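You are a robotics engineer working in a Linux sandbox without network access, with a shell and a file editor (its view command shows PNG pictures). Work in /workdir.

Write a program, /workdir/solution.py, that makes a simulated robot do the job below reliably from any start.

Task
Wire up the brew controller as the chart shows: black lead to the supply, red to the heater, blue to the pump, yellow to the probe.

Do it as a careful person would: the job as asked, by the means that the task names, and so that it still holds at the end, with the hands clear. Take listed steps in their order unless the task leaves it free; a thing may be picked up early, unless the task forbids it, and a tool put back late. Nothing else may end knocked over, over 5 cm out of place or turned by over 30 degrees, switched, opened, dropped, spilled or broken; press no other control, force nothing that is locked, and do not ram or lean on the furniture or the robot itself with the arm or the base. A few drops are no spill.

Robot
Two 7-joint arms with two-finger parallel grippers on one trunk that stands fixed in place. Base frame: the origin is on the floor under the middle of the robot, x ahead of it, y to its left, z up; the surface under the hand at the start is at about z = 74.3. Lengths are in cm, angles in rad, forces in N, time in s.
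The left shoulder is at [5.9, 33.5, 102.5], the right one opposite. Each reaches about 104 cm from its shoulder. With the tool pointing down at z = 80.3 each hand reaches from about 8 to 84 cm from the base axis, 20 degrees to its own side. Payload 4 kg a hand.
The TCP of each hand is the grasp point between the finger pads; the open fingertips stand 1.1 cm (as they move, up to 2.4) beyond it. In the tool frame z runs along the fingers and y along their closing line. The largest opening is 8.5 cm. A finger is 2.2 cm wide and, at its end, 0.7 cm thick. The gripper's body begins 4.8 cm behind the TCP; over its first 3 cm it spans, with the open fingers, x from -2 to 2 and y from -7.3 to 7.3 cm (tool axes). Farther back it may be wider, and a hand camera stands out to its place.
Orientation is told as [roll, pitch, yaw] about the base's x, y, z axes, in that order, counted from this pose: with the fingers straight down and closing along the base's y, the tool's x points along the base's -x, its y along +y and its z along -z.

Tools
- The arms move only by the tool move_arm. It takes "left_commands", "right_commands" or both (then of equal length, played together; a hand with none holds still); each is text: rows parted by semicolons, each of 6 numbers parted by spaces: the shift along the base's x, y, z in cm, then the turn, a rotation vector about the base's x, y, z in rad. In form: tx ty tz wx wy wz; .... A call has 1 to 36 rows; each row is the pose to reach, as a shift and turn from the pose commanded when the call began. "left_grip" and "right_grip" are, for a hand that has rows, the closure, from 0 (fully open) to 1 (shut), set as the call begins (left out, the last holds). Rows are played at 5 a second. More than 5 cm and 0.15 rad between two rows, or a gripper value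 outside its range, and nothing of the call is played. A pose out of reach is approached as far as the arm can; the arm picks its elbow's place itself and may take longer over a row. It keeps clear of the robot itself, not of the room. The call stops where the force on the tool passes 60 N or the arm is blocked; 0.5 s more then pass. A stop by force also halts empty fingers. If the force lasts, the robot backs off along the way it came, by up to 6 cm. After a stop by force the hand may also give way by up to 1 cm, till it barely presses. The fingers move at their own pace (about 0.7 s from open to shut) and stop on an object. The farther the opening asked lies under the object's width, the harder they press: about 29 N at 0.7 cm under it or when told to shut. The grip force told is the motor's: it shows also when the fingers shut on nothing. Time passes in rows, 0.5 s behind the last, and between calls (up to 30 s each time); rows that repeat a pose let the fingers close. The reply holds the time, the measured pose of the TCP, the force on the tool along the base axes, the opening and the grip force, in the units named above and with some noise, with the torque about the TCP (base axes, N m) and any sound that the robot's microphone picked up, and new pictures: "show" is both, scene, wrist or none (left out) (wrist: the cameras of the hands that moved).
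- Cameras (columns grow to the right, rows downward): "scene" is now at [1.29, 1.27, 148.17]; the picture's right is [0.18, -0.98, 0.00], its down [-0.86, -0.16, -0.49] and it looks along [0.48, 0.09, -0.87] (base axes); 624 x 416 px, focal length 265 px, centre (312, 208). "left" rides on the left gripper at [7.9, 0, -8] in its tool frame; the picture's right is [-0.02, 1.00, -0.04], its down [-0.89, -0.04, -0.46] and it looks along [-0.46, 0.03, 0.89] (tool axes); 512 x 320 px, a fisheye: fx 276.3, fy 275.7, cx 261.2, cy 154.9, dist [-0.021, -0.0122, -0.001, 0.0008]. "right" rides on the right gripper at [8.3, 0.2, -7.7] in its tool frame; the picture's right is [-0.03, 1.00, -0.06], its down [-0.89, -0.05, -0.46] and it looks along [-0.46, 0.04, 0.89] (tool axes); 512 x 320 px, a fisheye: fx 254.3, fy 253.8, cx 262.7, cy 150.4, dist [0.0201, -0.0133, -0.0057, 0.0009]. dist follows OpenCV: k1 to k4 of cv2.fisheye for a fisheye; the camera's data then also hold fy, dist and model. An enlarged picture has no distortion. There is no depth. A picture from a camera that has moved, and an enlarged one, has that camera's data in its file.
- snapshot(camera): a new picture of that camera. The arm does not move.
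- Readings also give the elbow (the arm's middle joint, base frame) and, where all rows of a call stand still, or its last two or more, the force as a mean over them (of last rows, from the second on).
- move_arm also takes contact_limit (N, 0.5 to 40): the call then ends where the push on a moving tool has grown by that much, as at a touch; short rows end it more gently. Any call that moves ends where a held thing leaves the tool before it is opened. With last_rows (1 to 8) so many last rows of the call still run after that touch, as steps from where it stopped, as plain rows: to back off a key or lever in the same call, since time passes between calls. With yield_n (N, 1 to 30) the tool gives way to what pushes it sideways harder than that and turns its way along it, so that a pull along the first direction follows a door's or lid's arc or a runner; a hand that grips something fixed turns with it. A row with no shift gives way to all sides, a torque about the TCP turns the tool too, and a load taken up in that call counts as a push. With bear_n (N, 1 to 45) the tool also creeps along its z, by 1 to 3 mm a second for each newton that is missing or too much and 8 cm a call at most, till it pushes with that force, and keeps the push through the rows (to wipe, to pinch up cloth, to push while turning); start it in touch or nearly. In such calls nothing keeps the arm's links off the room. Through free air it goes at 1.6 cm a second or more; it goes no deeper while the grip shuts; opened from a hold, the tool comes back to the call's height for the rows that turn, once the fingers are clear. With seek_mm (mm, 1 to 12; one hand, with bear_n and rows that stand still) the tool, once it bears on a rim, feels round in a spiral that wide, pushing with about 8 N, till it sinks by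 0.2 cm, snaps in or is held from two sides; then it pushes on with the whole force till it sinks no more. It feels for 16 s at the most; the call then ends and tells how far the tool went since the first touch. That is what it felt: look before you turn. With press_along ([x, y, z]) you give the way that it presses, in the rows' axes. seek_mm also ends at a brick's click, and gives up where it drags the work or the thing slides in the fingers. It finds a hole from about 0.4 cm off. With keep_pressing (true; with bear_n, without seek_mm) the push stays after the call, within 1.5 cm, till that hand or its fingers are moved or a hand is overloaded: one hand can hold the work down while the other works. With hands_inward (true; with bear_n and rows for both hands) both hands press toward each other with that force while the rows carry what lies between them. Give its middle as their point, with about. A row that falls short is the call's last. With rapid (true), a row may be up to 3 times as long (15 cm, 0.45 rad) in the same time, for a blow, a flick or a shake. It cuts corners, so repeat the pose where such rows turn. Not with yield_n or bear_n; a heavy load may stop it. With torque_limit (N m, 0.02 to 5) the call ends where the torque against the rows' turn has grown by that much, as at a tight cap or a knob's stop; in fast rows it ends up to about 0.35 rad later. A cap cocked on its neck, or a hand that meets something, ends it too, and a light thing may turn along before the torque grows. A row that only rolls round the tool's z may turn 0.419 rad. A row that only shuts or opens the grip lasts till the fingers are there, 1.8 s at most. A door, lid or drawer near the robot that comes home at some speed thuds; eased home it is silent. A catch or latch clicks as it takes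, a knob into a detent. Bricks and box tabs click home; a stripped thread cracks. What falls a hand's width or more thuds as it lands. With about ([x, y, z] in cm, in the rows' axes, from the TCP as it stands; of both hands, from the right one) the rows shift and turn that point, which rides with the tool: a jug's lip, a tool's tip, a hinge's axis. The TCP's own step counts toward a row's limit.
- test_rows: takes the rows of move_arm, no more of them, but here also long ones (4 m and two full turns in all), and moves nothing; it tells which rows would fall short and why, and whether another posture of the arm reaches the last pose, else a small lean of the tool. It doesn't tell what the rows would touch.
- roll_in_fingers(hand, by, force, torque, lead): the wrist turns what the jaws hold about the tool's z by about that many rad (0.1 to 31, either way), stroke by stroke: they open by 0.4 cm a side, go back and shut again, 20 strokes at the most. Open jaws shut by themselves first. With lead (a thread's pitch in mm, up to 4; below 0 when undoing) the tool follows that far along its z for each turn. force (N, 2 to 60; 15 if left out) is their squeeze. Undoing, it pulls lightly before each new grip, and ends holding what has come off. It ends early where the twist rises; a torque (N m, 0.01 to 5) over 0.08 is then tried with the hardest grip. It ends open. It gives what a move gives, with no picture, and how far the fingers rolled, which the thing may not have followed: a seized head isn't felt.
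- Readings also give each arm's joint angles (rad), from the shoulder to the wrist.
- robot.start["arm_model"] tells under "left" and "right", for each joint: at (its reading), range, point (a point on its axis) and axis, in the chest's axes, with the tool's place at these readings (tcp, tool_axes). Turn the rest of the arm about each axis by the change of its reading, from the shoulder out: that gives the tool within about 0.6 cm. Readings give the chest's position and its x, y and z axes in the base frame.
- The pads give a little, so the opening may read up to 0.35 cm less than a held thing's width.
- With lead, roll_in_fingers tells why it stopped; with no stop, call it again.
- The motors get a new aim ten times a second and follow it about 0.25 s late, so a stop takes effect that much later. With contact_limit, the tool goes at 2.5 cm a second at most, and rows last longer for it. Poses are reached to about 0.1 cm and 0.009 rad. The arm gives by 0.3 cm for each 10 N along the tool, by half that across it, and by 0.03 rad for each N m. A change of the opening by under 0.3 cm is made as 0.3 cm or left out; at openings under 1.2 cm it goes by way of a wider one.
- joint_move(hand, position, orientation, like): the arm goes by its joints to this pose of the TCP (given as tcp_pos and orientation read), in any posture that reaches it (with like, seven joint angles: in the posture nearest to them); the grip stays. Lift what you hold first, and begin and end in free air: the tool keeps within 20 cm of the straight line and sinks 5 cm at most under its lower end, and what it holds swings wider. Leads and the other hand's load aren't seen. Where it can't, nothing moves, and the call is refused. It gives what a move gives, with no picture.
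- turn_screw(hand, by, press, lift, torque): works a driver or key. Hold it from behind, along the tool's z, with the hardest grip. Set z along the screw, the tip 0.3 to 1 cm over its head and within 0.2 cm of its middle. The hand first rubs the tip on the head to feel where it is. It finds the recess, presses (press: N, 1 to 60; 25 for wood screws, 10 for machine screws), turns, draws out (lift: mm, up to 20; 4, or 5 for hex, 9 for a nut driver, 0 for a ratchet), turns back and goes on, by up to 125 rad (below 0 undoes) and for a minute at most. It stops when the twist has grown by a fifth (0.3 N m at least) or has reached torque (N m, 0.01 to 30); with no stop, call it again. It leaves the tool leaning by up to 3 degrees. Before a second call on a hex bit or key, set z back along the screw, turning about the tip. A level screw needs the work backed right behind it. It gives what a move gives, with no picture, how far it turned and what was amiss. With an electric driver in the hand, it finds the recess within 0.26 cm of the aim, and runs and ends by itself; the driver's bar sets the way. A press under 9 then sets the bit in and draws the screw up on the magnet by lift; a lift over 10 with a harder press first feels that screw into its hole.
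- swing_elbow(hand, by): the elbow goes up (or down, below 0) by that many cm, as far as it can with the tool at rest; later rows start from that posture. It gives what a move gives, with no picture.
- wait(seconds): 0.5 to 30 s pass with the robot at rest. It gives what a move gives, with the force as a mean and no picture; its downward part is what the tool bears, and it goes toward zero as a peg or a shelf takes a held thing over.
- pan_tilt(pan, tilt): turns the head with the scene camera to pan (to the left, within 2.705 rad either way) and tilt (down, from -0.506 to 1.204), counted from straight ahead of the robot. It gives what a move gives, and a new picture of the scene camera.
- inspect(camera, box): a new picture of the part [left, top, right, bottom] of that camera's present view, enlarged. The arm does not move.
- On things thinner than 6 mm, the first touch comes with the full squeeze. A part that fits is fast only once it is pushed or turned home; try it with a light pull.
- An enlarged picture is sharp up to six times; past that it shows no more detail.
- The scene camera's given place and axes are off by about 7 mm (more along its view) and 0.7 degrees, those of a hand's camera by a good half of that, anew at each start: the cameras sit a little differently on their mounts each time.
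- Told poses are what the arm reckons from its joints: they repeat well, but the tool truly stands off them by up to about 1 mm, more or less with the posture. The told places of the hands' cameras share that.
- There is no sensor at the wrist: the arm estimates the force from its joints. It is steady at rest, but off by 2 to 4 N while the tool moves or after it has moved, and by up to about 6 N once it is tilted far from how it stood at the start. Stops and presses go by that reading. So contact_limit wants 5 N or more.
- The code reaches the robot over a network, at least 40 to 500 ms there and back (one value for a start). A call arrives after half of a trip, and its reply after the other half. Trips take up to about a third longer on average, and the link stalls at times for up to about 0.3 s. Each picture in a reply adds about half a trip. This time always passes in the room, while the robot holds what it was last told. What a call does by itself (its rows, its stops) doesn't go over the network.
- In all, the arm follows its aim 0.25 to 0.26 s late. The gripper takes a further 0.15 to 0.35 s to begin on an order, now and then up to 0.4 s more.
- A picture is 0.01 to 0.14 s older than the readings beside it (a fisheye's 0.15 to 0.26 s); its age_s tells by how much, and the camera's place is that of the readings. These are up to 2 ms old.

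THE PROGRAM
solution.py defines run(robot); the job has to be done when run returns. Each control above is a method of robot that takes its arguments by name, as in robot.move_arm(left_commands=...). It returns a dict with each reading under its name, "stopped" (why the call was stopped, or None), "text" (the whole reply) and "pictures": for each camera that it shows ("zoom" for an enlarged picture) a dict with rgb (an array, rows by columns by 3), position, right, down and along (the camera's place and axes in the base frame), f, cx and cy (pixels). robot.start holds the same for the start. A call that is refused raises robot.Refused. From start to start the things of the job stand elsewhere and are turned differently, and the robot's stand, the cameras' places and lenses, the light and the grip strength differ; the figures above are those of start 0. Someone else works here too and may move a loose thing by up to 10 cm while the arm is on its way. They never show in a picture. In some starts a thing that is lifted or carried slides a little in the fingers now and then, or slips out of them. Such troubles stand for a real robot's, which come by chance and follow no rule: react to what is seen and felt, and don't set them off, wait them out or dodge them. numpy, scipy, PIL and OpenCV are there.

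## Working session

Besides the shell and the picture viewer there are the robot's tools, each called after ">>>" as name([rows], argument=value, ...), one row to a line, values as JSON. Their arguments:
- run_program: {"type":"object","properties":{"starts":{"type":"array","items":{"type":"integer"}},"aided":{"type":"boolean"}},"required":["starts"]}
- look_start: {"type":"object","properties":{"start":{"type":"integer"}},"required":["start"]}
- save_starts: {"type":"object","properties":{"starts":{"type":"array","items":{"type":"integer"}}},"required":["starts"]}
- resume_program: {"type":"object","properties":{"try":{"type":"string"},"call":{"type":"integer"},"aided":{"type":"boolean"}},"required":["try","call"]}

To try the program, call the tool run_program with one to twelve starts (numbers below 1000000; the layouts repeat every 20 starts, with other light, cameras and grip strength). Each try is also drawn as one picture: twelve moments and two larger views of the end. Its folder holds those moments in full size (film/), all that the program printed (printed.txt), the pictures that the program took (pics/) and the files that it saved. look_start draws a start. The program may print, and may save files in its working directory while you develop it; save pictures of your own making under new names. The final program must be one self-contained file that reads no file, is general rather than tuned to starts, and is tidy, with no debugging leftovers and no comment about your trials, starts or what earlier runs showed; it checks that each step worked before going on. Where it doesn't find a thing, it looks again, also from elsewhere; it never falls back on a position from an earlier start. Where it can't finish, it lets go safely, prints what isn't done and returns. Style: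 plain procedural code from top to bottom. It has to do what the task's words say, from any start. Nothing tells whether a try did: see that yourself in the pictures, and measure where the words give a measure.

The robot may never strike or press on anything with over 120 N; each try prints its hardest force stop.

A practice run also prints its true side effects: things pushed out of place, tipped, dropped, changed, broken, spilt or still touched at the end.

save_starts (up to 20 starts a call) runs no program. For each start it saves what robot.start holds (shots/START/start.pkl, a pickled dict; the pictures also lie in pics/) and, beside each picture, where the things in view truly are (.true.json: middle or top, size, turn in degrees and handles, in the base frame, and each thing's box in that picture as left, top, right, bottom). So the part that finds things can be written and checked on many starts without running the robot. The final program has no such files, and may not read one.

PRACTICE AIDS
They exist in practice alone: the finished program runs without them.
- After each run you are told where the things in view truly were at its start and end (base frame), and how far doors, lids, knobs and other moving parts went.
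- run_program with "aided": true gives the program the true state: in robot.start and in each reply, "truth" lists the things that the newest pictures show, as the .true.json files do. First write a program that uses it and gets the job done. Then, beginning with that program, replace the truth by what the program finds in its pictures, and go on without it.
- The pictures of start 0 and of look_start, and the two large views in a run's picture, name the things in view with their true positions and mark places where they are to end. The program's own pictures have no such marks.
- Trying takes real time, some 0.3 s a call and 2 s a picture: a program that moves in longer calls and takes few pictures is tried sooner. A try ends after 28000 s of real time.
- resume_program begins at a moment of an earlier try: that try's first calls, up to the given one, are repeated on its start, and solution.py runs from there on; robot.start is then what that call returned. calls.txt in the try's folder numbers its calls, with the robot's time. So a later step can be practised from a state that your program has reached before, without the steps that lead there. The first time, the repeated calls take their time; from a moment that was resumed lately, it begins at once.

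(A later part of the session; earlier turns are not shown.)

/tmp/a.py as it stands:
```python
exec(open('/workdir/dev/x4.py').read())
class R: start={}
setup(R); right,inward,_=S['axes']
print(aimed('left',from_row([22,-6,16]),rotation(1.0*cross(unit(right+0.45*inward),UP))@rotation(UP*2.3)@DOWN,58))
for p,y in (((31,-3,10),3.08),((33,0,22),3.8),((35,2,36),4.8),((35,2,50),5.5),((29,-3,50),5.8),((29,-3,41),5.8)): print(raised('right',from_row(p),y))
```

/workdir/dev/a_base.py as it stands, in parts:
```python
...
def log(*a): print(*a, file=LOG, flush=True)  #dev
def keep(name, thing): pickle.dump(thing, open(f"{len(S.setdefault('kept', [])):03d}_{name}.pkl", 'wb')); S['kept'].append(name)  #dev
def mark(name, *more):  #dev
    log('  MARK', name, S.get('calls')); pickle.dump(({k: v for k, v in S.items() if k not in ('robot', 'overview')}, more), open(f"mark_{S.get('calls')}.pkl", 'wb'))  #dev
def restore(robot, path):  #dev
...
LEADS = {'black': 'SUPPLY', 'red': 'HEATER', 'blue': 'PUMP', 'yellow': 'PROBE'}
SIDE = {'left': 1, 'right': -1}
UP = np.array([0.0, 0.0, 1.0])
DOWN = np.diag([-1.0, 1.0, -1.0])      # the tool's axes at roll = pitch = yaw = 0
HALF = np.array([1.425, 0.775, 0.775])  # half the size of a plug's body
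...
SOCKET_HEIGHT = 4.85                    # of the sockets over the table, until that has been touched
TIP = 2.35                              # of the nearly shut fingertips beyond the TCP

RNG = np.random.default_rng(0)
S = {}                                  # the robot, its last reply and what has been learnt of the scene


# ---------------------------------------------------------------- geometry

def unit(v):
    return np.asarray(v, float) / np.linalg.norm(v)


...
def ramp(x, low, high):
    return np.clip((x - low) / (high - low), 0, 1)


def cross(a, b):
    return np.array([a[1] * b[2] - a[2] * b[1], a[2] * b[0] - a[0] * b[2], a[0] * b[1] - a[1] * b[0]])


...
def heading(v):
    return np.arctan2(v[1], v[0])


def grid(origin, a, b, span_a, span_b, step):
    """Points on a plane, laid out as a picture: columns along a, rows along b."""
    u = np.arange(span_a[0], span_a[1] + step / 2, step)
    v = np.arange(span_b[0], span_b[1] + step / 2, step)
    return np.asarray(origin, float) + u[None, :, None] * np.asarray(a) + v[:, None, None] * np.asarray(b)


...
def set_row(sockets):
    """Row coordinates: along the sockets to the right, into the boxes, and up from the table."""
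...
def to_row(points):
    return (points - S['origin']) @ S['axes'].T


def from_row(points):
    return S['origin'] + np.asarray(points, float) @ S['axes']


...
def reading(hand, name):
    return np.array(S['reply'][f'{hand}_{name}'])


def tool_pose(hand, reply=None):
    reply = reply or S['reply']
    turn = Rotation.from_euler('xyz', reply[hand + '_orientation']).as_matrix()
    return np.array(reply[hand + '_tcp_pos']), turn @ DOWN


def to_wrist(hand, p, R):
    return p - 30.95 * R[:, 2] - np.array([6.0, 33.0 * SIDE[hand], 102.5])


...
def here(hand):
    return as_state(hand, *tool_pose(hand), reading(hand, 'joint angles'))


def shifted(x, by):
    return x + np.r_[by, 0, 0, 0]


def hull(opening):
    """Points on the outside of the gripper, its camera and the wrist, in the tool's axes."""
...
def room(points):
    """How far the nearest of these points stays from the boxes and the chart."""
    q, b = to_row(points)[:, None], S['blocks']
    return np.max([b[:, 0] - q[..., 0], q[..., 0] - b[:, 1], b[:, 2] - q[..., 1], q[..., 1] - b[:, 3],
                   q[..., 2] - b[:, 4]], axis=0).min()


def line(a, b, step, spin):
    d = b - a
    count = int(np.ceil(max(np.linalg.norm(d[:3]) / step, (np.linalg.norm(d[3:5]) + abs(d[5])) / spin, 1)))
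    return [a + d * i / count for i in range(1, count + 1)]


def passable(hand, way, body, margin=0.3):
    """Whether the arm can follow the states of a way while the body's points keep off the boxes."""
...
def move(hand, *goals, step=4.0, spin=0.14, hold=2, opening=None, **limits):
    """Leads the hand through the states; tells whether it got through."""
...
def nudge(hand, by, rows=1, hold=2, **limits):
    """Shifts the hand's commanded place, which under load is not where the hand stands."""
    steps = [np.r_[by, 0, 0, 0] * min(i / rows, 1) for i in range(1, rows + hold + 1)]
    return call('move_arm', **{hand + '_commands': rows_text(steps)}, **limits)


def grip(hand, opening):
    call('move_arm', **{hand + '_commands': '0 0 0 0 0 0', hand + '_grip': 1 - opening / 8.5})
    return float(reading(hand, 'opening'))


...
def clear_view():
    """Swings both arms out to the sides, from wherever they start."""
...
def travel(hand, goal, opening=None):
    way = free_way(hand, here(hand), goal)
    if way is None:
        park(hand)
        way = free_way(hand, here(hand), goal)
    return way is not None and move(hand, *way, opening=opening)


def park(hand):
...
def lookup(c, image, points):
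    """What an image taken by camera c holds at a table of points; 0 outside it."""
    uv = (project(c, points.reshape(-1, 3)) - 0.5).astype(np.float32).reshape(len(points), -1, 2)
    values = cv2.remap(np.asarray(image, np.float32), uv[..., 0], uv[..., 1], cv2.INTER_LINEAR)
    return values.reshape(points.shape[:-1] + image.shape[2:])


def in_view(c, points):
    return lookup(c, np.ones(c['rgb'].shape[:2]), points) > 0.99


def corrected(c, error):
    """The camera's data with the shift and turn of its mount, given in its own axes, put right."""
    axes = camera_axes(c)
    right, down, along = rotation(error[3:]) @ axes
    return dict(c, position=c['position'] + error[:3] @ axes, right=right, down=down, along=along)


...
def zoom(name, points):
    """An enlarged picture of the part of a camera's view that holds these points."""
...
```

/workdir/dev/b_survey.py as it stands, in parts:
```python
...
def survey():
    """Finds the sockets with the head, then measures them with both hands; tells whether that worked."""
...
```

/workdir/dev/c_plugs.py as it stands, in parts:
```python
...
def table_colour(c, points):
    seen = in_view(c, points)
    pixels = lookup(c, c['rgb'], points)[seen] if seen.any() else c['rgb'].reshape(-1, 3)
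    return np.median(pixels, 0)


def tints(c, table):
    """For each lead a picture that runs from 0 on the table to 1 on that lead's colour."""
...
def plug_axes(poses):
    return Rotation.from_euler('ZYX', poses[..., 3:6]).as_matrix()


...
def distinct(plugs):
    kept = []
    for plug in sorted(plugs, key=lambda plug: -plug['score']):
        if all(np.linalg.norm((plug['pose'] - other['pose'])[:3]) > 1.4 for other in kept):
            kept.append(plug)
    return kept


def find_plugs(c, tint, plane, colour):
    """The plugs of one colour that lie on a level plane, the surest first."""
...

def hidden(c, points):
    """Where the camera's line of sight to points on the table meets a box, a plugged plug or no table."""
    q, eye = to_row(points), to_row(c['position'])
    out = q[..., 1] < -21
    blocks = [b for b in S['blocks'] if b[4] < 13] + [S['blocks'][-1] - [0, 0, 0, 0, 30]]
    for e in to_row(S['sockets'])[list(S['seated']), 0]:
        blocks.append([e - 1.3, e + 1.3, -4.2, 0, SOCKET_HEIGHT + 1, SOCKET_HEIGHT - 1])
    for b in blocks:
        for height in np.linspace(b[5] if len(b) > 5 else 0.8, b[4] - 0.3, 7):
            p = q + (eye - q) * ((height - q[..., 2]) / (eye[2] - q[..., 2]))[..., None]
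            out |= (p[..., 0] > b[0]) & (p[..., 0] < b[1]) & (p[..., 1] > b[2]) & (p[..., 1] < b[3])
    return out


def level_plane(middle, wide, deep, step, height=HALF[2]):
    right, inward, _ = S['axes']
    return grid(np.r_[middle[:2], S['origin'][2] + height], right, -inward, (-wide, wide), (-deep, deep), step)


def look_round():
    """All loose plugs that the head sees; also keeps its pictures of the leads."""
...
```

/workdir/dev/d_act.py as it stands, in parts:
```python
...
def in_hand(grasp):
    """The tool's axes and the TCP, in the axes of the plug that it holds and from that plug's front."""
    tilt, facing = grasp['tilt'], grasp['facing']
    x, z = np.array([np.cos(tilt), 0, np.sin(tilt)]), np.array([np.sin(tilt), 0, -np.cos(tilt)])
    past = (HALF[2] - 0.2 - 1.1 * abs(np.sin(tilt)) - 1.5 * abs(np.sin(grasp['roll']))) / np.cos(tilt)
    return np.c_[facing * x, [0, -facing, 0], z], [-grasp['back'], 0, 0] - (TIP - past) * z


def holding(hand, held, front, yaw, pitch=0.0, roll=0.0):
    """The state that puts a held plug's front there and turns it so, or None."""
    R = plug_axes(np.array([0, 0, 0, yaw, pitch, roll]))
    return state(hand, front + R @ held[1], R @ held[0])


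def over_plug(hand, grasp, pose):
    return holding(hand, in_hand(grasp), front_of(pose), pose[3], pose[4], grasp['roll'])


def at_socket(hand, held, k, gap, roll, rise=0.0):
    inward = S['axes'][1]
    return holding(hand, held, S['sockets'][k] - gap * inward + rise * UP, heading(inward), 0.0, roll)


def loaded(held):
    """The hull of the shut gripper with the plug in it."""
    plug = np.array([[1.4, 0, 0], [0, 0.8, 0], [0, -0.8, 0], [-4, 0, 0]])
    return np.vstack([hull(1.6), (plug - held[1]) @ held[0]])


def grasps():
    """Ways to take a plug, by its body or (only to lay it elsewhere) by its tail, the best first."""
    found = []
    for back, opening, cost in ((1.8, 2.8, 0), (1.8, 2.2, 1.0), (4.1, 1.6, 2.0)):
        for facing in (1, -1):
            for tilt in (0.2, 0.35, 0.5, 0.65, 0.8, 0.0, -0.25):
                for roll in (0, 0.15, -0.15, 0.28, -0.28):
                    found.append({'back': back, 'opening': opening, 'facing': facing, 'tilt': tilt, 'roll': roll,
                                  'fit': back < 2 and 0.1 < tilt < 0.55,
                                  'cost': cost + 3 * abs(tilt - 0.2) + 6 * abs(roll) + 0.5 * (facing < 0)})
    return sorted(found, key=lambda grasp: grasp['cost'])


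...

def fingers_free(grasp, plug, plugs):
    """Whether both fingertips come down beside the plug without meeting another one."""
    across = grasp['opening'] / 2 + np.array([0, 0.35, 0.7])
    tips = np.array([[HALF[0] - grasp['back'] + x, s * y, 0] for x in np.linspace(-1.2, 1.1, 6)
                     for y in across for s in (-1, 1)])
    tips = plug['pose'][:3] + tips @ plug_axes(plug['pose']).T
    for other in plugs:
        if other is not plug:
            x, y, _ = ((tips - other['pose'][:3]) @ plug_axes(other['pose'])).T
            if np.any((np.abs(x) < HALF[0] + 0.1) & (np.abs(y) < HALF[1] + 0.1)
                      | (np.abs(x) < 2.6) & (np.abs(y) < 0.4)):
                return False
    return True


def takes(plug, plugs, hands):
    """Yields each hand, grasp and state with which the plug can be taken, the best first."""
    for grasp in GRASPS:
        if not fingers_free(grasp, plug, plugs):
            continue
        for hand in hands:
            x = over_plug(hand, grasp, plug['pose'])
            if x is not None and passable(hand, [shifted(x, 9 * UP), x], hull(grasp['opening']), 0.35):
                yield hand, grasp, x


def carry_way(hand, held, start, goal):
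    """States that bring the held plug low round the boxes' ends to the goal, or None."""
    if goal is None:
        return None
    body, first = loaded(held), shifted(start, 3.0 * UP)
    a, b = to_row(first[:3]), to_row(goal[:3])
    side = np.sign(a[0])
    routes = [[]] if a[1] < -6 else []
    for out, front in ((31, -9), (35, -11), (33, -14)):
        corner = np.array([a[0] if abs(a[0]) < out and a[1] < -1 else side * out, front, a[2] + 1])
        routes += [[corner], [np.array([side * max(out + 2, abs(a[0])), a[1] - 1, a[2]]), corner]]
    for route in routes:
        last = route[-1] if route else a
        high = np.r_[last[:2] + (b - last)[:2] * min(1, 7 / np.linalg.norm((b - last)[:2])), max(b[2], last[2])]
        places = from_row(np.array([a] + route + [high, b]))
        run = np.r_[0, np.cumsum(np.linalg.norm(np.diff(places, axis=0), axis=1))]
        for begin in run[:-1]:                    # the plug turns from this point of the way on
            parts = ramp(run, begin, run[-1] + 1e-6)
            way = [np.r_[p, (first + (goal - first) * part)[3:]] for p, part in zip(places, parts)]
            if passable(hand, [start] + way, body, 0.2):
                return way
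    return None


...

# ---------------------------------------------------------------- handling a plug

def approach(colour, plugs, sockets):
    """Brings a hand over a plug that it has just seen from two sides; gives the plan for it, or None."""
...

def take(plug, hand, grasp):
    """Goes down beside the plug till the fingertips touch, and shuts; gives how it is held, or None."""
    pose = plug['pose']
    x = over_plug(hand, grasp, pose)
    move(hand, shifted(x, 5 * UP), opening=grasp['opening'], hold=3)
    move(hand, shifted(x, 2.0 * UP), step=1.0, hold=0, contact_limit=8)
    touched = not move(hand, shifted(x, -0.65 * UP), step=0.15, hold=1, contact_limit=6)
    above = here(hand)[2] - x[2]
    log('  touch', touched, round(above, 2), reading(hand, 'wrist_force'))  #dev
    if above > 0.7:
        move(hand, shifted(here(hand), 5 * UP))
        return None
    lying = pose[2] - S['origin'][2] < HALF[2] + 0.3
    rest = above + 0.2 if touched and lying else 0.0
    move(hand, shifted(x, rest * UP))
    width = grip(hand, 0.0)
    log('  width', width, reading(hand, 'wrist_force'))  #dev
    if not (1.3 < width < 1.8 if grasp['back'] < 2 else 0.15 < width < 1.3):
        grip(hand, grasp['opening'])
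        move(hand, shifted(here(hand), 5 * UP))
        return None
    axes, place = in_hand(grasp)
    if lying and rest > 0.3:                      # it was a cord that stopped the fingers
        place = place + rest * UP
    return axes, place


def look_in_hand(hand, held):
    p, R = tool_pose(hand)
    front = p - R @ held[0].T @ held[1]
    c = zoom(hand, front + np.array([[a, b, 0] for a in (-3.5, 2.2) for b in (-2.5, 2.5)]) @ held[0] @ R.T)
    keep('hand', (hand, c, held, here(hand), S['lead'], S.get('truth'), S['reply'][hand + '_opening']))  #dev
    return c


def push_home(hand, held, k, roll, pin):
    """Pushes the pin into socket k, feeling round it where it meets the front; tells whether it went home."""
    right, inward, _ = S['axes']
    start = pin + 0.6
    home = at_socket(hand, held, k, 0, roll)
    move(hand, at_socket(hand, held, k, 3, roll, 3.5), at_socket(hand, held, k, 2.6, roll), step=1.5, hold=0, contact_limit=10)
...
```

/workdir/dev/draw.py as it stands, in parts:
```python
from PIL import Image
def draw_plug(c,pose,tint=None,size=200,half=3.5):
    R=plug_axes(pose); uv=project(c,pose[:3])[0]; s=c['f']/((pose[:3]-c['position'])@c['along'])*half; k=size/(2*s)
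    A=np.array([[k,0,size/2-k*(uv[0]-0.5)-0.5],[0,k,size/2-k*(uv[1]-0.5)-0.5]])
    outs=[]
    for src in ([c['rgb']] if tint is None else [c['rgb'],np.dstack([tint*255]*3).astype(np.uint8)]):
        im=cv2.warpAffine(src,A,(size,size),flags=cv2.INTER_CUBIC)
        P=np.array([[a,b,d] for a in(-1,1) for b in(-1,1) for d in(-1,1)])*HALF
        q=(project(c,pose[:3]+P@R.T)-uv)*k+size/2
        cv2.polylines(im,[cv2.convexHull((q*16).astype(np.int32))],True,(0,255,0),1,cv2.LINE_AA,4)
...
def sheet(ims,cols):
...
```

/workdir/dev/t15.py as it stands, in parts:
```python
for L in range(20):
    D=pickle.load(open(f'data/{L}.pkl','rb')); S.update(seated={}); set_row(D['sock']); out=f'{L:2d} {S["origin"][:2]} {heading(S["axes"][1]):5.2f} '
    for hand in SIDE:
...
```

```bash
cd /workdir && cp dev/d_act.py dev/old_d_act.py && python3 - <<'E'
s=open('dev/d_act.py').read()
i=s.index('def grasps():'); j=s.index('def fingers_free')
s=s[:i]+'''def grasps(back, openings, tilts):
    """Ways to set the fingers on a plug or a cord, the best first; only some fit for plugging in."""
    found = [{'back': back, 'opening': opening, 'facing': facing, 'tilt': tilt, 'roll': roll,
              'fit': 0.1 < tilt < 0.55,
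              'cost': openings.index(opening) + 3 * abs(tilt - tilts[0]) + 6 * abs(roll) + 0.5 * (facing < 0)}
             for opening in openings for facing in (1, -1) for tilt in tilts for roll in (0, 0.15, -0.15, 0.28, -0.28)]
    return sorted(found, key=lambda grasp: grasp['cost'])


GRASPS = grasps(1.8, (2.8, 2.2), (0.2, 0.35, 0.5, 0.65, 0.8, 0.0, -0.25))
PINCHES = [grasp for grasp in grasps(HALF[0], (2.2,), (0.0, 0.15, -0.15, 0.3, -0.3)) if not grasp['roll']]


'''+s[j:]
s=s.replace('def takes(plug, plugs, hands):','def takes(plug, plugs, hands, choice):').replace('for grasp in GRASPS:\n        if not fingers_free','for grasp in choice:\n        if not fingers_free')
i=s.index('def carry_way'); j=s.index('# ---------------------------------------------------------------- handling')
s=s[:i]+'''def socket_roll(hand, held, k):
    """The least roll of a held plug with which the hand can push it into socket k, or None."""
    for roll in (0, 0.2 * -SIDE[hand], 0.4 * -SIDE[hand]):
        last = [at_socket(hand, held, k, gap, roll, rise) for gap, rise in ((7, 4), (3, 3.5), (2.3, 0), (0, 0))]
        if passable(hand, last, hull(2.6), 0.0) and at_socket(hand, held, k, -2.0, roll) is not None:
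            return roll
    return None


def doubt(plug):
    """A cost for a plug that was poorly seen or has been tried in vain."""
    tried = sum(np.linalg.norm((place - plug['pose'][:3])[:2]) < 2 for place in S['failed'])
    return 12 * max(0, 0.8 - plug['score']) + 3 * tried


def choose(colour, plugs, hands, sockets):
    """The best next step for a lead: a plug, a hand, a grasp and a socket (None to lay it elsewhere)."""
    plans = []
    for plug in [plug for plug in plugs if plug['colour'] == colour and doubt(plug) < 5.5][:3]:
        ways = list(takes(plug, plugs, hands, GRASPS))
        for k in sockets:
            for hand, grasp, x in [way for way in ways if way[1]['fit']][:14]:
                roll = socket_roll(hand, in_hand(grasp), k)
                if roll is not None:
                    far = np.linalg.norm(S['sockets'][k] - x[:3]) + 0.3 * np.linalg.norm(to_wrist(hand, x[:3], DOWN))
                    plans.append((doubt(plug) + grasp['cost'] + 2 * abs(roll) + 0.04 * far, plug, hand, grasp, k))
        for hand, grasp, x in ways[:1]:
            plans.append((doubt(plug) + grasp['cost'] + 7, plug, hand, grasp, None))
    return min(plans, key=lambda plan: plan[0])[1:] if plans else None


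# ---------------------------------------------------------------- planning a carry

def anchor():
    """The socket in which the other end of the present lead sits, or None."""
    return next((k for k, seat in S['seated'].items() if seat['colour'] == S['lead']), None)


def bare_spots(colours):
    """Places on the table clear of the boxes and of its edge, each with a cost for what lies round it."""
    right, inward, _ = S['axes']
    patch = grid([0, 0, -0.5], right, inward, (-6, 6), (-6, 6), 0.25)
    weight = np.exp(-(patch[..., :2] ** 2).sum(2) / (2 * 2.7 ** 2))
    tints_seen = [(c, sum(maps[colour] for colour in colours)) for c, maps, _ in S['overview']]
    spots = []
    for e in np.arange(-54, 54.1, 2):
        for n in (-10, -8) if abs(e) < 30 else (-8, -5.5, -3, 0, 3):
            if n < -5 or abs(e) > 35:
                place = from_row([e, n, HALF[2]])
                crowd = np.max([lookup(c, tint, place + patch) for c, tint in tints_seen], axis=0)
                tried = sum(np.linalg.norm(other - place) < 5 for other in S['failed'])
                spots.append((30 * (crowd * weight).sum() / weight.sum() + 0.08 * max(0, -3 - n) + tried, place))
    return spots


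def landing(spots, goal):
    """The best spot for the free end of a lead that is laid out straight toward goal."""
    def cost(spot):
        between = np.linspace(spot[1], np.r_[goal[:2], spot[1][2]], 12)
        far = np.linalg.norm(between[-1] - between[0])
        return spot[0] + 0.07 * abs(far - 35) + 10 * (not 22 < far < 41) + 10 * (room(between) < 4)
    return min(spots, key=cost)[1]


def raised(hand, p, yaw):
    """The state at p with this yaw in which the tool leans outward enough for the arm, or None."""
    axis = cross(unit(to_wrist(hand, p, DOWN) * [1, 1, 0]), UP)[:2]
    for lean in (0.2, 0.4, 0.6, 0.8, 1.0):
        least, x = (np.r_[p, part * axis, yaw] for part in (lean, lean + 0.15))
        if passable(hand, [least, least, x], np.zeros((1, 3))):
            return x
    return None


def hang_way(hand, held, start, spot, goal):
    """States that lift a loose lead till it hangs, and states that then lay it out from spot to goal; or None.

    The cord is stiff: pulled along the table, it would shove its other plug over the edge.
    """
    first, foot = to_row(start[:3])[:2], to_row(spot)[:2] + [0, 3]
    own = np.array([np.sign(first[0]) * max(abs(first[0]), 34), max(first[1], 2)] if abs(first[0]) > 12
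                   else [first[0], -6])
    for column in (own, (own + foot) / 2, foot):
        places = from_row([[*(first + column) / 2, 21], [*column, 36], [*column, HANG], [*foot, HANG]])
        for parts in ((0.15, 0.5, 0.8, 1), (0.1, 0.35, 0.55, 0.7), (0.5, 0.9, 1, 1), (0, 0.1, 0.2, 0.4)):
            way = [shifted(start, 9 * UP)]
            way += [raised(hand, p, start[5] + part * (goal[5] - start[5])) for p, part in zip(places, parts)]
            if passable(hand, way + [goal], loaded(held), 0.2):
                return way[:-1], [way[-1], goal]
    return None


def low_way(hand, held, start, goal):
    """States that bring the held plug low round the boxes' ends to the goal, or None."""
    body, first = loaded(held), shifted(start, 5.0 * UP)
    a, b = to_row(first[:3]), to_row(goal[:3])
    side = np.sign(a[0])
    routes = [[]] if a[1] < -6 else []
    for out, front in ((31, -9), (35, -11), (33, -14)):
        corner = np.array([a[0] if abs(a[0]) < out and a[1] < -1 else side * out, front, a[2] + 1])
        routes += [[corner], [np.array([side * max(out + 2, abs(a[0])), a[1] - 1, a[2]]), corner]]
    for route in routes:
        last = route[-1] if route else a
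        high = np.r_[last[:2] + (b - last)[:2] * min(1, 7 / np.linalg.norm((b - last)[:2])), max(b[2], last[2])]
        places = from_row(np.array([a] + route + [high, b]))
        run = np.r_[0, np.cumsum(np.linalg.norm(np.diff(places, axis=0), axis=1))]
        for begin in run[:-1]:                    # the plug turns from this point of the way on
            parts = ramp(run, begin, run[-1] + 1e-6)
            way = [np.r_[p, (first + (goal - first) * part)[3:]] for p, part in zip(places, parts)]
            if passable(hand, way, body, 0.1):
                return way, []
    return None


def way_to(hand, held, goal, hang):
    """The way to goal, as the states to feel along and the states in free air; or None."""
    way = None
    if hang:
        spot = landing(bare_spots([colour for colour in LEADS if colour != S['lead']]), goal)
        log('  landing', to_row(spot))  #dev
        way = hang_way(hand, held, here(hand), spot, goal)
    return way or low_way(hand, held, here(hand), goal)


def way_to_table(hand, held, sockets, hang):
    """The way to just over a bare spot from which some hand can bring a plug to one of the sockets, or None."""
    yaw, usual, k = heading(S['axes'][1]), in_hand(GRASPS[0]), anchor()
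    hands = [other for other in SIDE if any(socket_roll(other, usual, j) is not None for j in sockets)]
    spots = bare_spots([colour for colour in LEADS if colour != S['lead'] or not hang])
    for _, place in sorted(spots, key=lambda spot: spot[0] + 0.03 * np.linalg.norm(spot[1] - here(hand)[:3])):
        if k is not None and np.linalg.norm(place - S['sockets'][k]) > 32:
            continue
        if all(holding(other, usual, place + 5 * S['axes'][1], yaw) is None for other in hands):
            continue
        for turn in (0, 0.7, -0.7, 1.4, -1.4):
            low, goal = (holding(hand, held, place + S['axes'][1] + rise * UP, yaw + turn) for rise in (0, 6))
            way = passable(hand, [goal, low], loaded(held)) and way_to(hand, held, goal, hang)
            if way:
                return way
    return None


'''+s[j:]
i=s.index('def take(plug')
s=s[:i]+'''def take(plug, hand, grasp):
    """Goes down beside a plug or cord till the fingertips touch, and shuts; gives how it is held, or None."""
    pose, cord = plug['pose'], grasp in PINCHES
    x = over_plug(hand, grasp, pose)
    move(hand, shifted(x, 5 * UP), opening=grasp['opening'], hold=3)
    clear = move(hand, shifted(x, 1.6 * UP), step=1.0, hold=0, contact_limit=8)
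    touched = clear and not move(hand, shifted(x, -0.65 * UP), step=0.15, hold=1, contact_limit=6)
    above = here(hand)[2] - x[2]
    log('  touch', touched, round(above, 2), reading(hand, 'wrist_force'))  #dev
    lying = pose[2] - S['origin'][2] < HALF[2] + 0.3
    lowest = above + (0.0 if cord else 0.2) if touched and lying else 0.0
    for rest in (lowest, lowest + 0.35):          # the second time over a cord that lies beside the plug
        if above > 0.7 or rest > 0.75:
            break
        move(hand, shifted(x, rest * UP))
        width = grip(hand, 0.0)
        log('  width', width, round(rest, 2), reading(hand, 'wrist_force'))  #dev
        if (width < 1.0) if cord else abs(width - 2 * HALF[1]) < 0.14:
            axes, place = in_hand(grasp)
            return axes, place + (rest if lying and rest > 0.3 else 0) * UP
        grip(hand, grasp['opening'])
        if width < 1.0:
            break
    move(hand, shifted(here(hand), 6 * UP))
    S['failed'].append(pose[:3])
    return None


def take_cord(colour, plugs):
    """Pinches the lead's cord where it lies clear; gives the hand and how it holds, or None."""
    own = [plug['pose'][:3] for plug in plugs if plug['colour'] == colour]

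    def cost(cord):
        near = min((np.linalg.norm(cord['pose'][:3] - place) for place in own), default=7)
        return doubt(cord) + 0.2 * abs(near - 7)

    for cord in sorted(find_cord(colour), key=cost)[:25]:
        hands = sorted(SIDE, key=lambda hand: np.linalg.norm(to_wrist(hand, cord['pose'][:3], DOWN)))
        for hand, grasp, x in takes(cord, plugs, hands, PINCHES):
            log('  pinch', to_row(cord['pose'][:3]), round(cord['score'], 2), hand, grasp)  #dev
            held = travel(hand, shifted(x, 9 * UP)) and take(cord, hand, grasp)
            return (hand, held) if held else None
    return None


def unplug(k):
    """Draws the plug out of socket k as it was put in; gives the hand and how it holds, or None."""
    hand, held, x = (S['seated'][k][name] for name in ('hand', 'held', 'state'))
    if travel(hand, shifted(x, 8 * UP - 1.5 * S['axes'][1]), opening=2.7) and move(
            hand, shifted(x, 2.5 * UP), x, step=0.6, contact_limit=8):
        move(hand, x)
        if abs(grip(hand, 0.0) - 2 * HALF[1]) < 0.3:
            nudge(hand, -3.5 * S['axes'][1], rows=14)
            del S['seated'][k]
            return hand, held
    let_go(hand)
    return None


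def look_in_hand(hand, held):
    p, R = tool_pose(hand)
    front = p - R @ held[0].T @ held[1]
    c = zoom(hand, front + np.array([[a, b, 0] for a in (-4.5, 2.2) for b in (-2.5, 2.5)]) @ held[0] @ R.T)
    keep('hand', (hand, c, held, here(hand), S['lead'], S.get('truth'), S['reply'][hand + '_opening']))  #dev
    return c


def poke(hand, home, pin):
    """Pushes the pin forward, giving way to all side forces. Gives the outcome and where the pin met the front."""
    right, inward, _ = S['axes']
    base, start = reading(hand, 'wrist_force'), here(hand)
    by, sent, gap, met, outcome = 0.7 * inward, np.zeros(3), pin + 0.6, None, 'stuck'
    trace = []  #dev
    for _ in range(16):
        reply = nudge(hand, by, rows=2, hold=1)
        sent, last = sent + by, gap
        off = S['axes'] @ (here(hand) - home)[:3]
        force = S['axes'] @ (reading(hand, 'wrist_force') - base)
        gap, met = -off[1], off[::2] if met is None else met
        trace.append(f'{gap:.2f}/{-force[1]:.0f}({force[0]:.0f},{force[2]:.0f})')  #dev
        if 'snap' in str(reply.get('heard')):
            nudge(hand, 0.25 * inward, rows=2)
            sent, outcome = sent + 0.25 * inward, 'home'
        elif reading(hand, 'opening') < 1.0:
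            outcome = 'lost'
        elif -force[1] > 7 and last - gap < 0.05 and gap > pin - 0.22:
            outcome = 'missed'
        if outcome != 'stuck' or reply['stopped'] or -force[1] > PUSH or gap < -0.7:
            break
        by = 0.3 * inward + 0.04 * (force[0] * right + force[2] * UP)
    log('   poke', met, outcome, *trace, 'end', S['axes'] @ (here(hand) - home)[:3], (here(hand) - home)[3:])  #dev
    nudge(hand, ((here(hand) - start)[:3] if outcome == 'home' else 0) - sent, rows=3)
    return outcome, met


def push_home(hand, held, k, roll, pin, catch):
    """Pushes the pin into socket k, each time where the hole is likeliest; tells whether it went home."""
    right, inward, _ = S['axes']
    home = at_socket(hand, held, k, 0, roll)
    if not move(hand, at_socket(hand, held, k, 3.2, roll, 3.5), at_socket(hand, held, k, 2.6, roll), step=1.5,
                hold=0, contact_limit=10):
        return False
    places = np.stack(np.meshgrid(np.arange(-0.6, 0.61, 0.03), np.arange(-1, 1.01, 0.03)), -1)
    belief = (1 + (places[..., 0] / 0.2) ** 2 + ((places[..., 1] - 0.08) / 0.3) ** 2) ** -2.0
    stuck = 0
    for _ in range(int(4 / catch)):
        aim = places.reshape(-1, 2)[cv2.GaussianBlur(belief, (0, 0), 0.6 * catch / 0.03).argmax()]
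        x = shifted(home, aim[0] * right + aim[1] * UP - (pin + 0.6) * inward)
        for _ in range(3):
            move(hand, x, step=0.7, hold=1)
            if np.linalg.norm((here(hand) - x)[:3]) < 0.3 * catch:
                break
        outcome, met = poke(hand, home, pin)
        stuck += outcome == 'stuck'
        if outcome in ('home', 'lost') or stuck == 2:
            return outcome == 'home'
        if outcome == 'missed':
            belief *= 1 - 0.9 * np.exp(-(np.linalg.norm(places - met, axis=2) / catch) ** 4)
    return False


def let_go(hand):
    grip(hand, 2.7)
    x = here(hand)
    move(hand, shifted(x, 2 * UP - 0.2 * S['axes'][1]), shifted(x, 8 * UP - 1.5 * S['axes'][1]), step=1.5, hold=0)


def carry(hand, way):
    """Follows a way; where the lead snags, goes back along it. Tells whether the load arrived."""
    felt, free = way
    start, width = here(hand), reading(hand, 'opening')
    for i, x in enumerate(felt):
        if not move(hand, x, step=2, hold=0, contact_limit=12):
            if reading(hand, 'opening') > width - 0.5:
                move(hand, *felt[:i][::-1], shifted(start, 3 * UP), step=2, contact_limit=12)
            return False
    return all(move(hand, x, step=1.6, hold=3) for x in free) and reading(hand, 'opening') > width - 0.5


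def set_down(hand):
    x = here(hand)
    if room(x[:3] * [1, 1, 0] + S['origin'][2] * UP + np.zeros((1, 3))) > 1.5:
        move(hand, np.r_[x[:2], S['origin'][2] + TIP + 0.1, x[3:]], step=0.8, hold=0, contact_limit=7)
    let_go(hand)


def deliver(hand, held, k, hang):
    """Brings what the hand holds into socket k; without a socket, or where that fails, onto a bare spot."""
    colour, width = S['lead'], reading(hand, 'opening')
    roll = None if k is None else socket_roll(hand, held, k)
    way = roll is not None and way_to(hand, held, at_socket(hand, held, k, 7, roll, 4), hang)
    if way:
        look_in_hand(hand, held)
        if carry(hand, way):
            look_in_hand(hand, held)
            if push_home(hand, held, k, roll, *PINS[colour]):
                S['seated'][k] = {'colour': colour, 'hand': hand, 'held': held, 'state': here(hand)}
                let_go(hand)
                return
            x = here(hand)
            move(hand, shifted(x, -2 * S['axes'][1]), shifted(x, 4 * UP - 6 * S['axes'][1]), step=1.5)
        hang = False
    if reading(hand, 'opening') > width - 0.5:
        way = way_to_table(hand, held, open_sockets(colour), hang)
        log('  lay', way and to_row((way[0] + way[1])[-1][:3]))  #dev
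        if way:
            carry(hand, way)
    if reading(hand, 'opening') > width - 0.5:
        set_down(hand)
    else:
        log('  LOST')  #dev
        let_go(hand)


def open_sockets(colour):
    return [k for k, label in enumerate(S['labels']) if label == LEADS[colour] and k not in S['seated']]


def wire(colour):
    """Plugs in both ends of one lead."""
    S['lead'], S['failed'] = colour, []
    misses = 0
    for _ in range(9):
        sockets = open_sockets(colour)
        if not sockets:
            return
        mark(colour)  #dev
        plugs = look_round()
        log(colour, sockets, [(to_row(p['pose'][:3])[:2], round(float(p['score']), 2)) for p in plugs if p['colour'] == colour], S['reply']['time_s'])  #dev
        k, loose = None, anchor() is None
        if misses < 3 and choose(colour, plugs, list(SIDE), sockets):
            plan = approach(colour, plugs, sockets)
            held = plan and take(*plan[:3])
            load, k = ((plan[1], held), plan[3]) if held else (None, None)
        elif loose:
            load = take_cord(colour, plugs)
        else:
            k, loose = anchor(), True
            load = unplug(k)
        misses = 0 if load else misses + 1
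        if load:
            deliver(*load, k, loose)


def run(robot):
    S.update(robot=robot, start=robot.start, reply=robot.start, seated={})
    clear_view()
    if not survey():
        print('Not done: the sockets were not found, so no lead is plugged in.')
        return
    for colour in LEADS:
        wire(colour)
    look_round()  #dev
    for hand in SIDE:
        park(hand)
    for colour, name in LEADS.items():
        if open_sockets(colour):
            print(f'Not done: the {colour} lead does not join the controller and the {name.lower()}.')
    log('END', sorted(S['seated']), S['reply']['time_s'])  #dev
'''
open('dev/d_act.py','w').write(s)
a=open('dev/a_base.py').read()
a=a.replace('''beyond the TCP

''','''beyond the TCP
HANG = 51.0                             # height of the TCP over the table at which a lead hangs free
PUSH = 27.0                             # the hardest push on a plug, in N
PINS = {'black': (0.95, 0.25), 'red': (0.95, 0.25), 'blue': (0.95, 0.25), 'yellow': (1.4, 0.13)}
                                        # each lead's pin: its length, and from how far off it finds its hole

''',1)
open('dev/a_base.py','w').write(a)
c=open('dev/c_plugs.py').read()
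c=c.replace('''def hidden(c, points):''','''def find_cord(colour):
    """Straight stretches of a lead's cord with bare table on both sides, each like a plug that lies along it."""
    right, inward, _ = S['axes']
    down, along = np.mgrid[-11:12, -11:12] * 0.2
    angles, found = np.arange(18) * np.pi / 18, []
    for c, maps, plane in S['overview']:
        low = plane - 0.5 * UP
        own, every = lookup(c, maps[colour], low), lookup(c, np.max(list(maps.values()), axis=0), low)
        scores = []
        for angle in angles:
            short = np.abs(along * np.cos(angle) - down * np.sin(angle)) < 1.5
            off = np.abs(along * np.sin(angle) + down * np.cos(angle))
            core, flanks = short & (off < 0.15), short & (off > 0.55) & (off < 1.8)
            scores.append(cv2.filter2D(own, -1, core / core.sum()) - 3 * cv2.filter2D(every, -1, flanks / flanks.sum()))
        best = np.max(scores, axis=0) * ~hidden(c, low)
        for i, j in np.argwhere((best == ndi.maximum_filter(best, 9)) & (best > 0.3)):
            yaw = heading(right) + angles[np.argmax([score[i, j] for score in scores])]
            found.append({'pose': np.r_[plane[i, j], yaw, 0, 0], 'score': best[i, j]})
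    return found


def hidden(c, points):''',1)
open('dev/c_plugs.py','w').write(c)
E
./build
cat > dev/t16.py <<'E'
import time
ims=[]
for L in map(int,sys.argv[1:]):
    D=pickle.load(open(f'data/{L}.pkl','rb')); t0=time.time()
    S.update(seated={},failed=[],overview=[]); set_row(D['sock']); plugs=[]
    cs=[corrected(c,D['cal'].get('scene',np.zeros(6))) for c in D['tiles']]
    tb=table_colour(cs[1],level_plane(from_row([0,-10,0]),24,7,0.5))
    for c,e in zip(cs,(-43,0,43)):
        maps=tints(c,tb); pl=level_plane(from_row([e,5,0]),26,28,0.2); S['overview'].append((c,maps,pl))
        for col in LEADS: plugs+=find_plugs(c,maps[col],pl,col)
    plugs=distinct(plugs); out=[]
    P=level_plane(from_row([0,3,0]),64,25,0.16,0.4); im=np.zeros(P.shape,np.uint8)
    for c in (cs[0],cs[2],cs[1]):
        ok=in_view(c,P); im[ok]=lookup(c,c['rgb'],P)[ok]
    px=lambda p:(int((to_row(p)[0]+64)/0.16),int((28-to_row(p)[1])/0.16))
    for col,ks,rgb in zip(LEADS,([0,3],[1,5],[2,6],[4,7]),((255,255,255),(255,0,0),(0,200,255),(255,255,0))):
        S['lead']=col; t1=time.time()
        for cd in find_cord(col): cv2.line(im,px(cd['pose'][:3]-0.8*plug_axes(cd['pose'])[:,1]),px(cd['pose'][:3]+0.8*plug_axes(cd['pose'])[:,1]),rgb,1)
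        p=choose(col,plugs,list(SIDE),ks)
        if p is None: out.append('NONE'); continue
        plug,hand,g,k=p; x=over_plug(hand,g,plug['pose']); held=in_hand(g); here=lambda h:x
        if k is None: w=way_to_table(hand,held,ks,True)
        else:
            goal=at_socket(hand,held,k,7,socket_roll(hand,held,k),4); w=way_to(hand,held,goal,True)
        if w:
            cv2.polylines(im,[np.array([px(y[:3]) for y in w[0]+w[1]])],False,rgb,1)
            if w[1]: cv2.circle(im,px(w[1][0][:3]-3*S['axes'][1]),6,rgb,2)
        out.append(f"{hand[0]}{k} o{g['opening']} f{g['facing']} t{g['tilt']} r{g['roll']} {'NOWAY' if not w else 'hang' if w[1] else 'LOW'} {time.time()-t1:.0f}s".replace(' o2.8','').replace(' f1','').replace(' t0.2 ',' ').replace(' r0 ',' '))
    cv2.putText(im,str(L),(3,20),0,0.7,(255,255,255),2); ims.append(im)
    print(L,' | '.join(out))
sheet(ims,2)
E
cat dev/draw.py dev/t16.py > /tmp/a.py; ./rt /tmp/a.py 0 2 3 4 6 9 13 16 17 19 && ./rt /tmp/a.py 1 5 7 8 10 11 12 14 15 18
```

```text
1180 solution.py
0 r3 f-1 hang 1s | l1 hang 1s | r2 hang 1s | r7 hang 1s
2 r3 f-1 hang 1s | l1 o2.2 hang 1s | l2 hang 1s | r7 hang 1s
3 r3 f-1 hang 1s | l1 hang 1s | l2 hang 1s | r7 hang 1s
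4 r3 hang 1s | l1 hang 1s | l2 hang 1s | r7 hang 1s
6 r3 hang 1s | l1 hang 1s | l2 hang 1s | r7 hang 1s
9 r3 f-1 hang 1s | l1 hang 1s | l2 f-1 hang 1s | r7 r-0.15 hang 1s
13 r3 hang 1s | l1 hang 1s | l2 hang 1s | r7 hang 1s
16 r3 o2.2 hang 1s | l1 hang 1s | l2 hang 1s | r7 hang 1s
17 r3 r-0.15 hang 1s | l1 hang 1s | l2 f-1 hang 1s | r7 hang 1s
19 r3 hang 1s | l1 hang 1s | l2 hang 1s | r7 hang 1s
1 r3 hang 1s | l1 hang 1s | NONE | r7 hang 1s
5 rNone t0.0 hang 1s | l1 hang 1s | l2 LOW 1s | r7 t0.35 hang 1s
7 r3 o2.2 f-1 r-0.15 hang 1s | l1 hang 1s | l2 hang 1s | r7 hang 1s
8 r3 hang 1s | l1 hang 1s | lNone f-1 t-0.25 hang 1s | r7 hang 1s
10 r3 f-1 r-0.15 hang 1s | NONE | l2 hang 1s | r7 hang 1s
11 r3 t0.5 r-0.28 hang 1s | l1 r-0.15 hang 1s | l2 hang 1s | r7 hang 1s
12 r3 t0.35 r-0.28 hang 1s | l1 hang 1s | l2 hang 1s | r7 t0.5 hang 1s
14 r3 f-1 hang 1s | l1 o2.2 hang 1s | r2 LOW 1s | r7 hang 1s
15 r3 f-1 LOW 1s | l1 hang 1s | l2 r0.28 hang 1s | r7 f-1 hang 1s
18 r3 hang 1s | l1 hang 1s | NONE | r7 hang 1s
```

View /workdir/view/m.png

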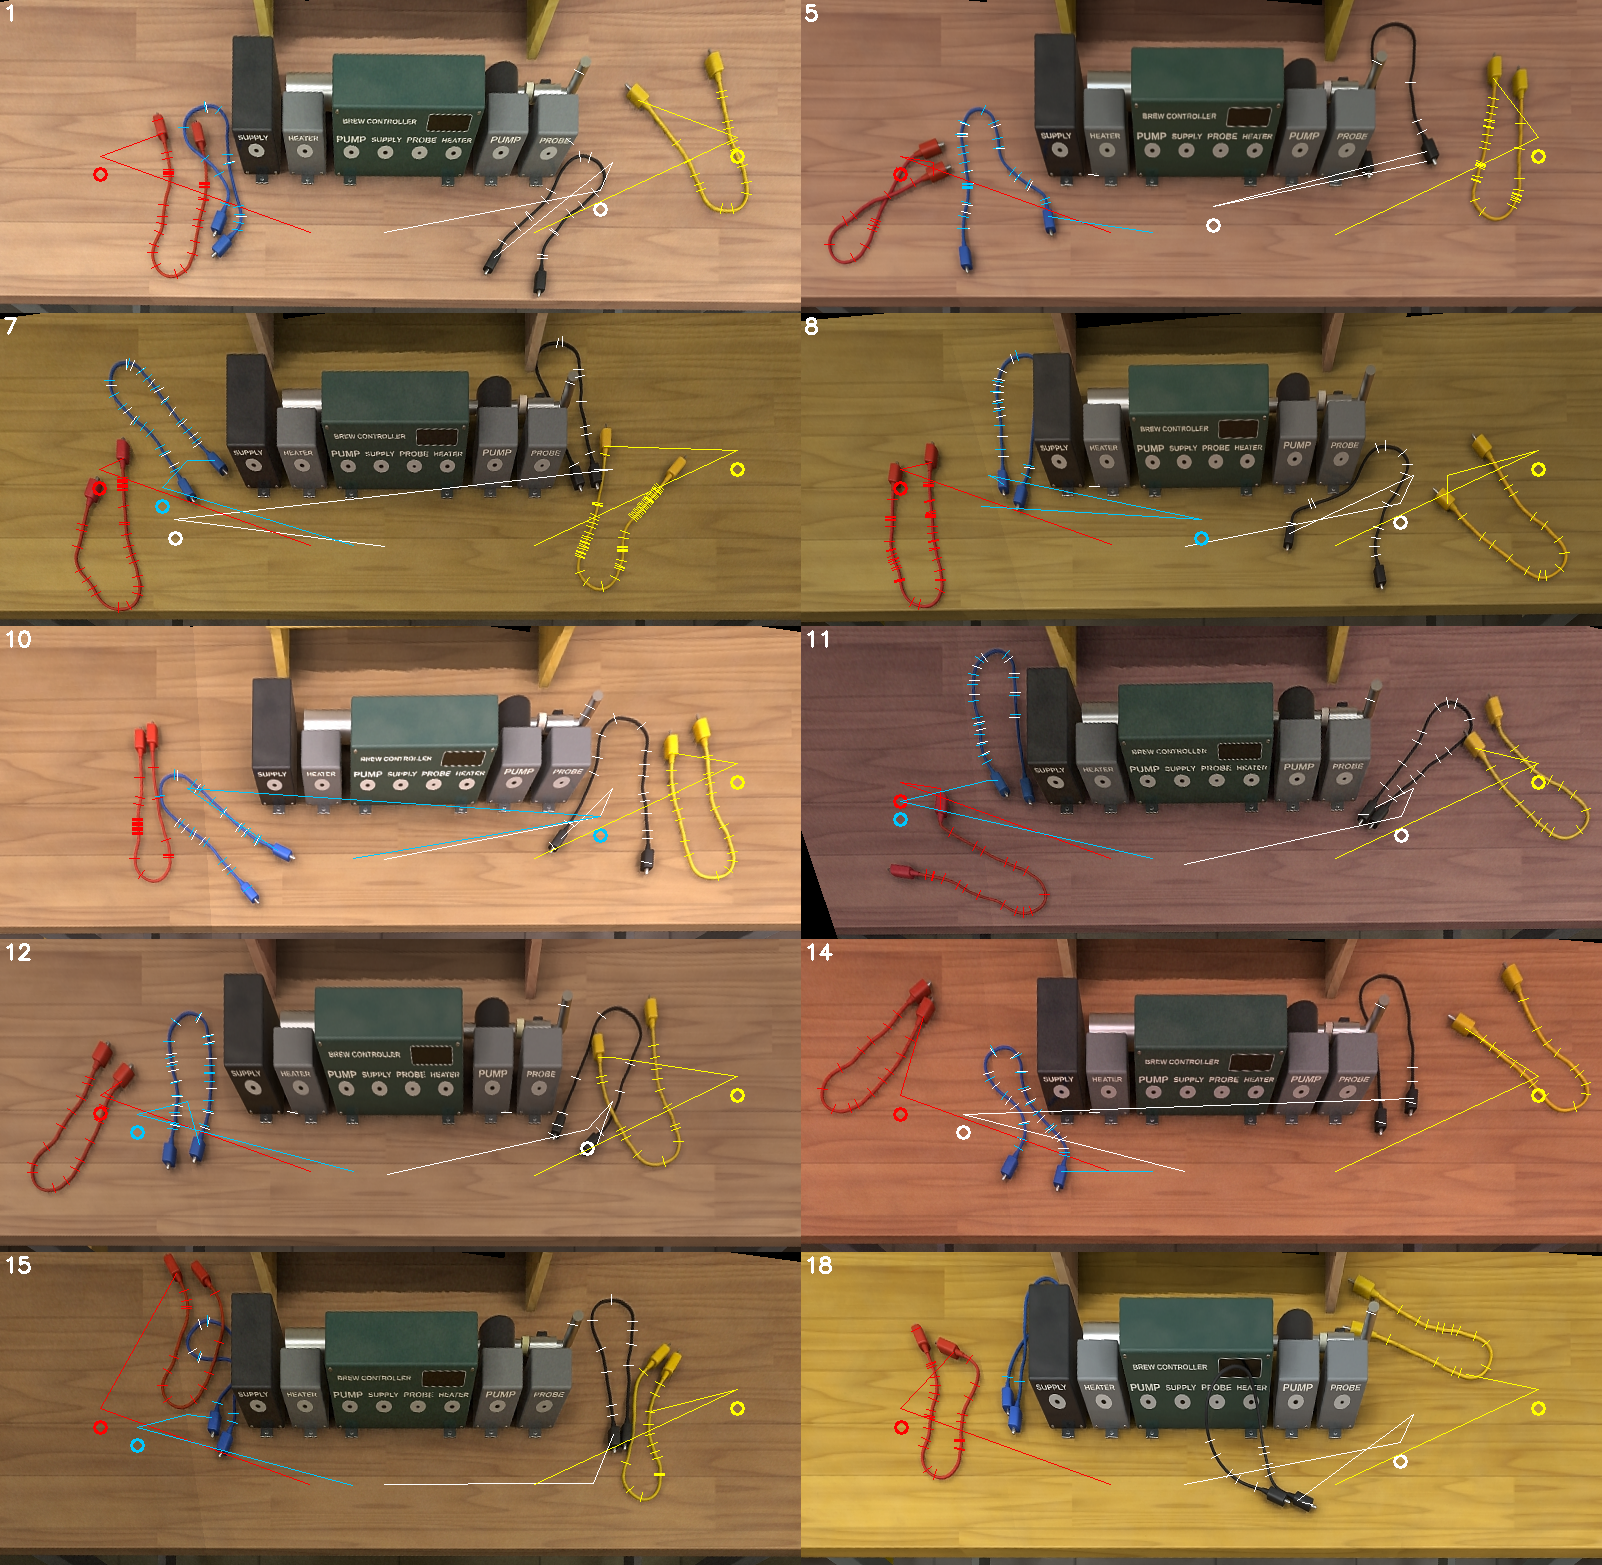

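```bash
cd /workdir && python3 - <<'E'
s=open('dev/d_act.py').read()
i=s.index('def landing('); j=s.index('def raised(')
s=s[:i]+'''def landings(spots, start, goal):
    """Spots for the free end of a lead that is lifted at start and laid out straight toward goal, the best first."""
    def cost(spot):
        crowd, place = spot
        between = np.linspace(place, np.r_[goal[:2], place[2]], 12)
        far = np.linalg.norm(between[-1] - place)
        return (crowd + 0.07 * abs(far - 35) + 0.04 * np.linalg.norm(place - start[:3])
                + 10 * (not 22 < far < 41) + 10 * (room(between) < 4))
    return [place for _, place in sorted(spots, key=cost)]


'''+s[j:]
i=s.index('    way = None\n    if hang:'); j=s.index('def way_to_table(')
s=s[:i]+'''    start = here(hand)
    if hang:
        for spot in landings(bare_spots([colour for colour in LEADS if colour != S['lead']]), start, goal)[:12]:
            way = hang_way(hand, held, start, spot, goal)
            if way:
                log('  landing', to_row(spot))  #dev
                return way
    return low_way(hand, held, start, goal)


'''+s[j:]
s=s.replace('''PINCHES = [grasp for grasp in grasps(HALF[0], (2.2,), (0.0, 0.15, -0.15, 0.3, -0.3)) if not grasp['roll']]''','''PINCHES = grasps(HALF[0], (2.0,), (0.0, 0.15, -0.15, 0.3, -0.3))''')
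s=s.replace('''0.04 * far, plug''','''0.04 * far, plug''').replace('+ 0.3 * np.linalg.norm(to_wrist(hand, x[:3], DOWN))','+ 0.6 * np.linalg.norm(to_wrist(hand, x[:3], DOWN))')
open('dev/d_act.py','w').write(s)
c=open('dev/c_plugs.py').read()
c=c.replace("if b[4] < 13]","if b[4] < 15]")
c=c.replace("""        scores = []
        for angle in angles:""","""        if colour == 'black':                     # the shaded side of another cord looks black too
            own = own - ndi.maximum_filter(lookup(c, maps['red'] + maps['blue'] + maps['yellow'], low), 5)
        scores = []
        for angle in angles:""")
open('dev/c_plugs.py','w').write(c)
t=open('dev/t16.py').read()
t=t.replace("        if p is None: out.append('NONE'); continue","""        if p is None:
            o=[(to_row(cd['pose'][:3])[:2].round().tolist(),w[0],w[1]['tilt'],w[1]['roll']) for cd in find_cord(col) for w in list(takes(cd,plugs,list(SIDE),PINCHES))[:1]]
            out.append('NONE '+str(o)); continue""")
open('dev/t16.py','w').write(t)
E
cat dev/draw.py dev/t16.py > /tmp/a.py; ./rt /tmp/a.py 1 5 7 8 10 11 12 14 15 18; ./build
```

```text
1 r3 hang 1s | l1 hang 1s | NONE [([-31.0, 11.0], 'left', 0.15, 0), ([-29.0, 10.0], 'left', 0.0, -0.15), ([-31.0, 3.0], 'left', 0.0, 0)] | r7 hang 1s
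5 rNone t0.0 hang 1s | l1 hang 1s | l2 hang 1s | r7 t0.35 hang 1s
7 r3 o2.2 f-1 r-0.15 hang 1s | l1 hang 1s | l2 hang 1s | r7 hang 1s
8 r3 hang 1s | l1 hang 1s | lNone f-1 t-0.25 hang 1s | r7 hang 1s
10 r3 f-1 r-0.15 hang 1s | l1 hang 1s | l2 hang 1s | r7 hang 1s
11 r3 t0.5 r-0.28 hang 1s | l1 r-0.15 hang 1s | l2 hang 1s | r7 hang 1s
12 r3 t0.35 r-0.28 hang 1s | l1 hang 1s | l2 hang 1s | r7 t0.5 hang 1s
14 r3 f-1 hang 1s | l1 o2.2 hang 1s | r2 hang 1s | r7 hang 1s
15 r3 f-1 hang 1s | l1 hang 1s | l2 r0.28 hang 1s | r7 f-1 hang 1s
18 r3 hang 1s | l1 hang 1s | NONE [([-31.0, 8.0], 'left', 0.0, 0)] | r7 hang 1s
1186 solution.py
```

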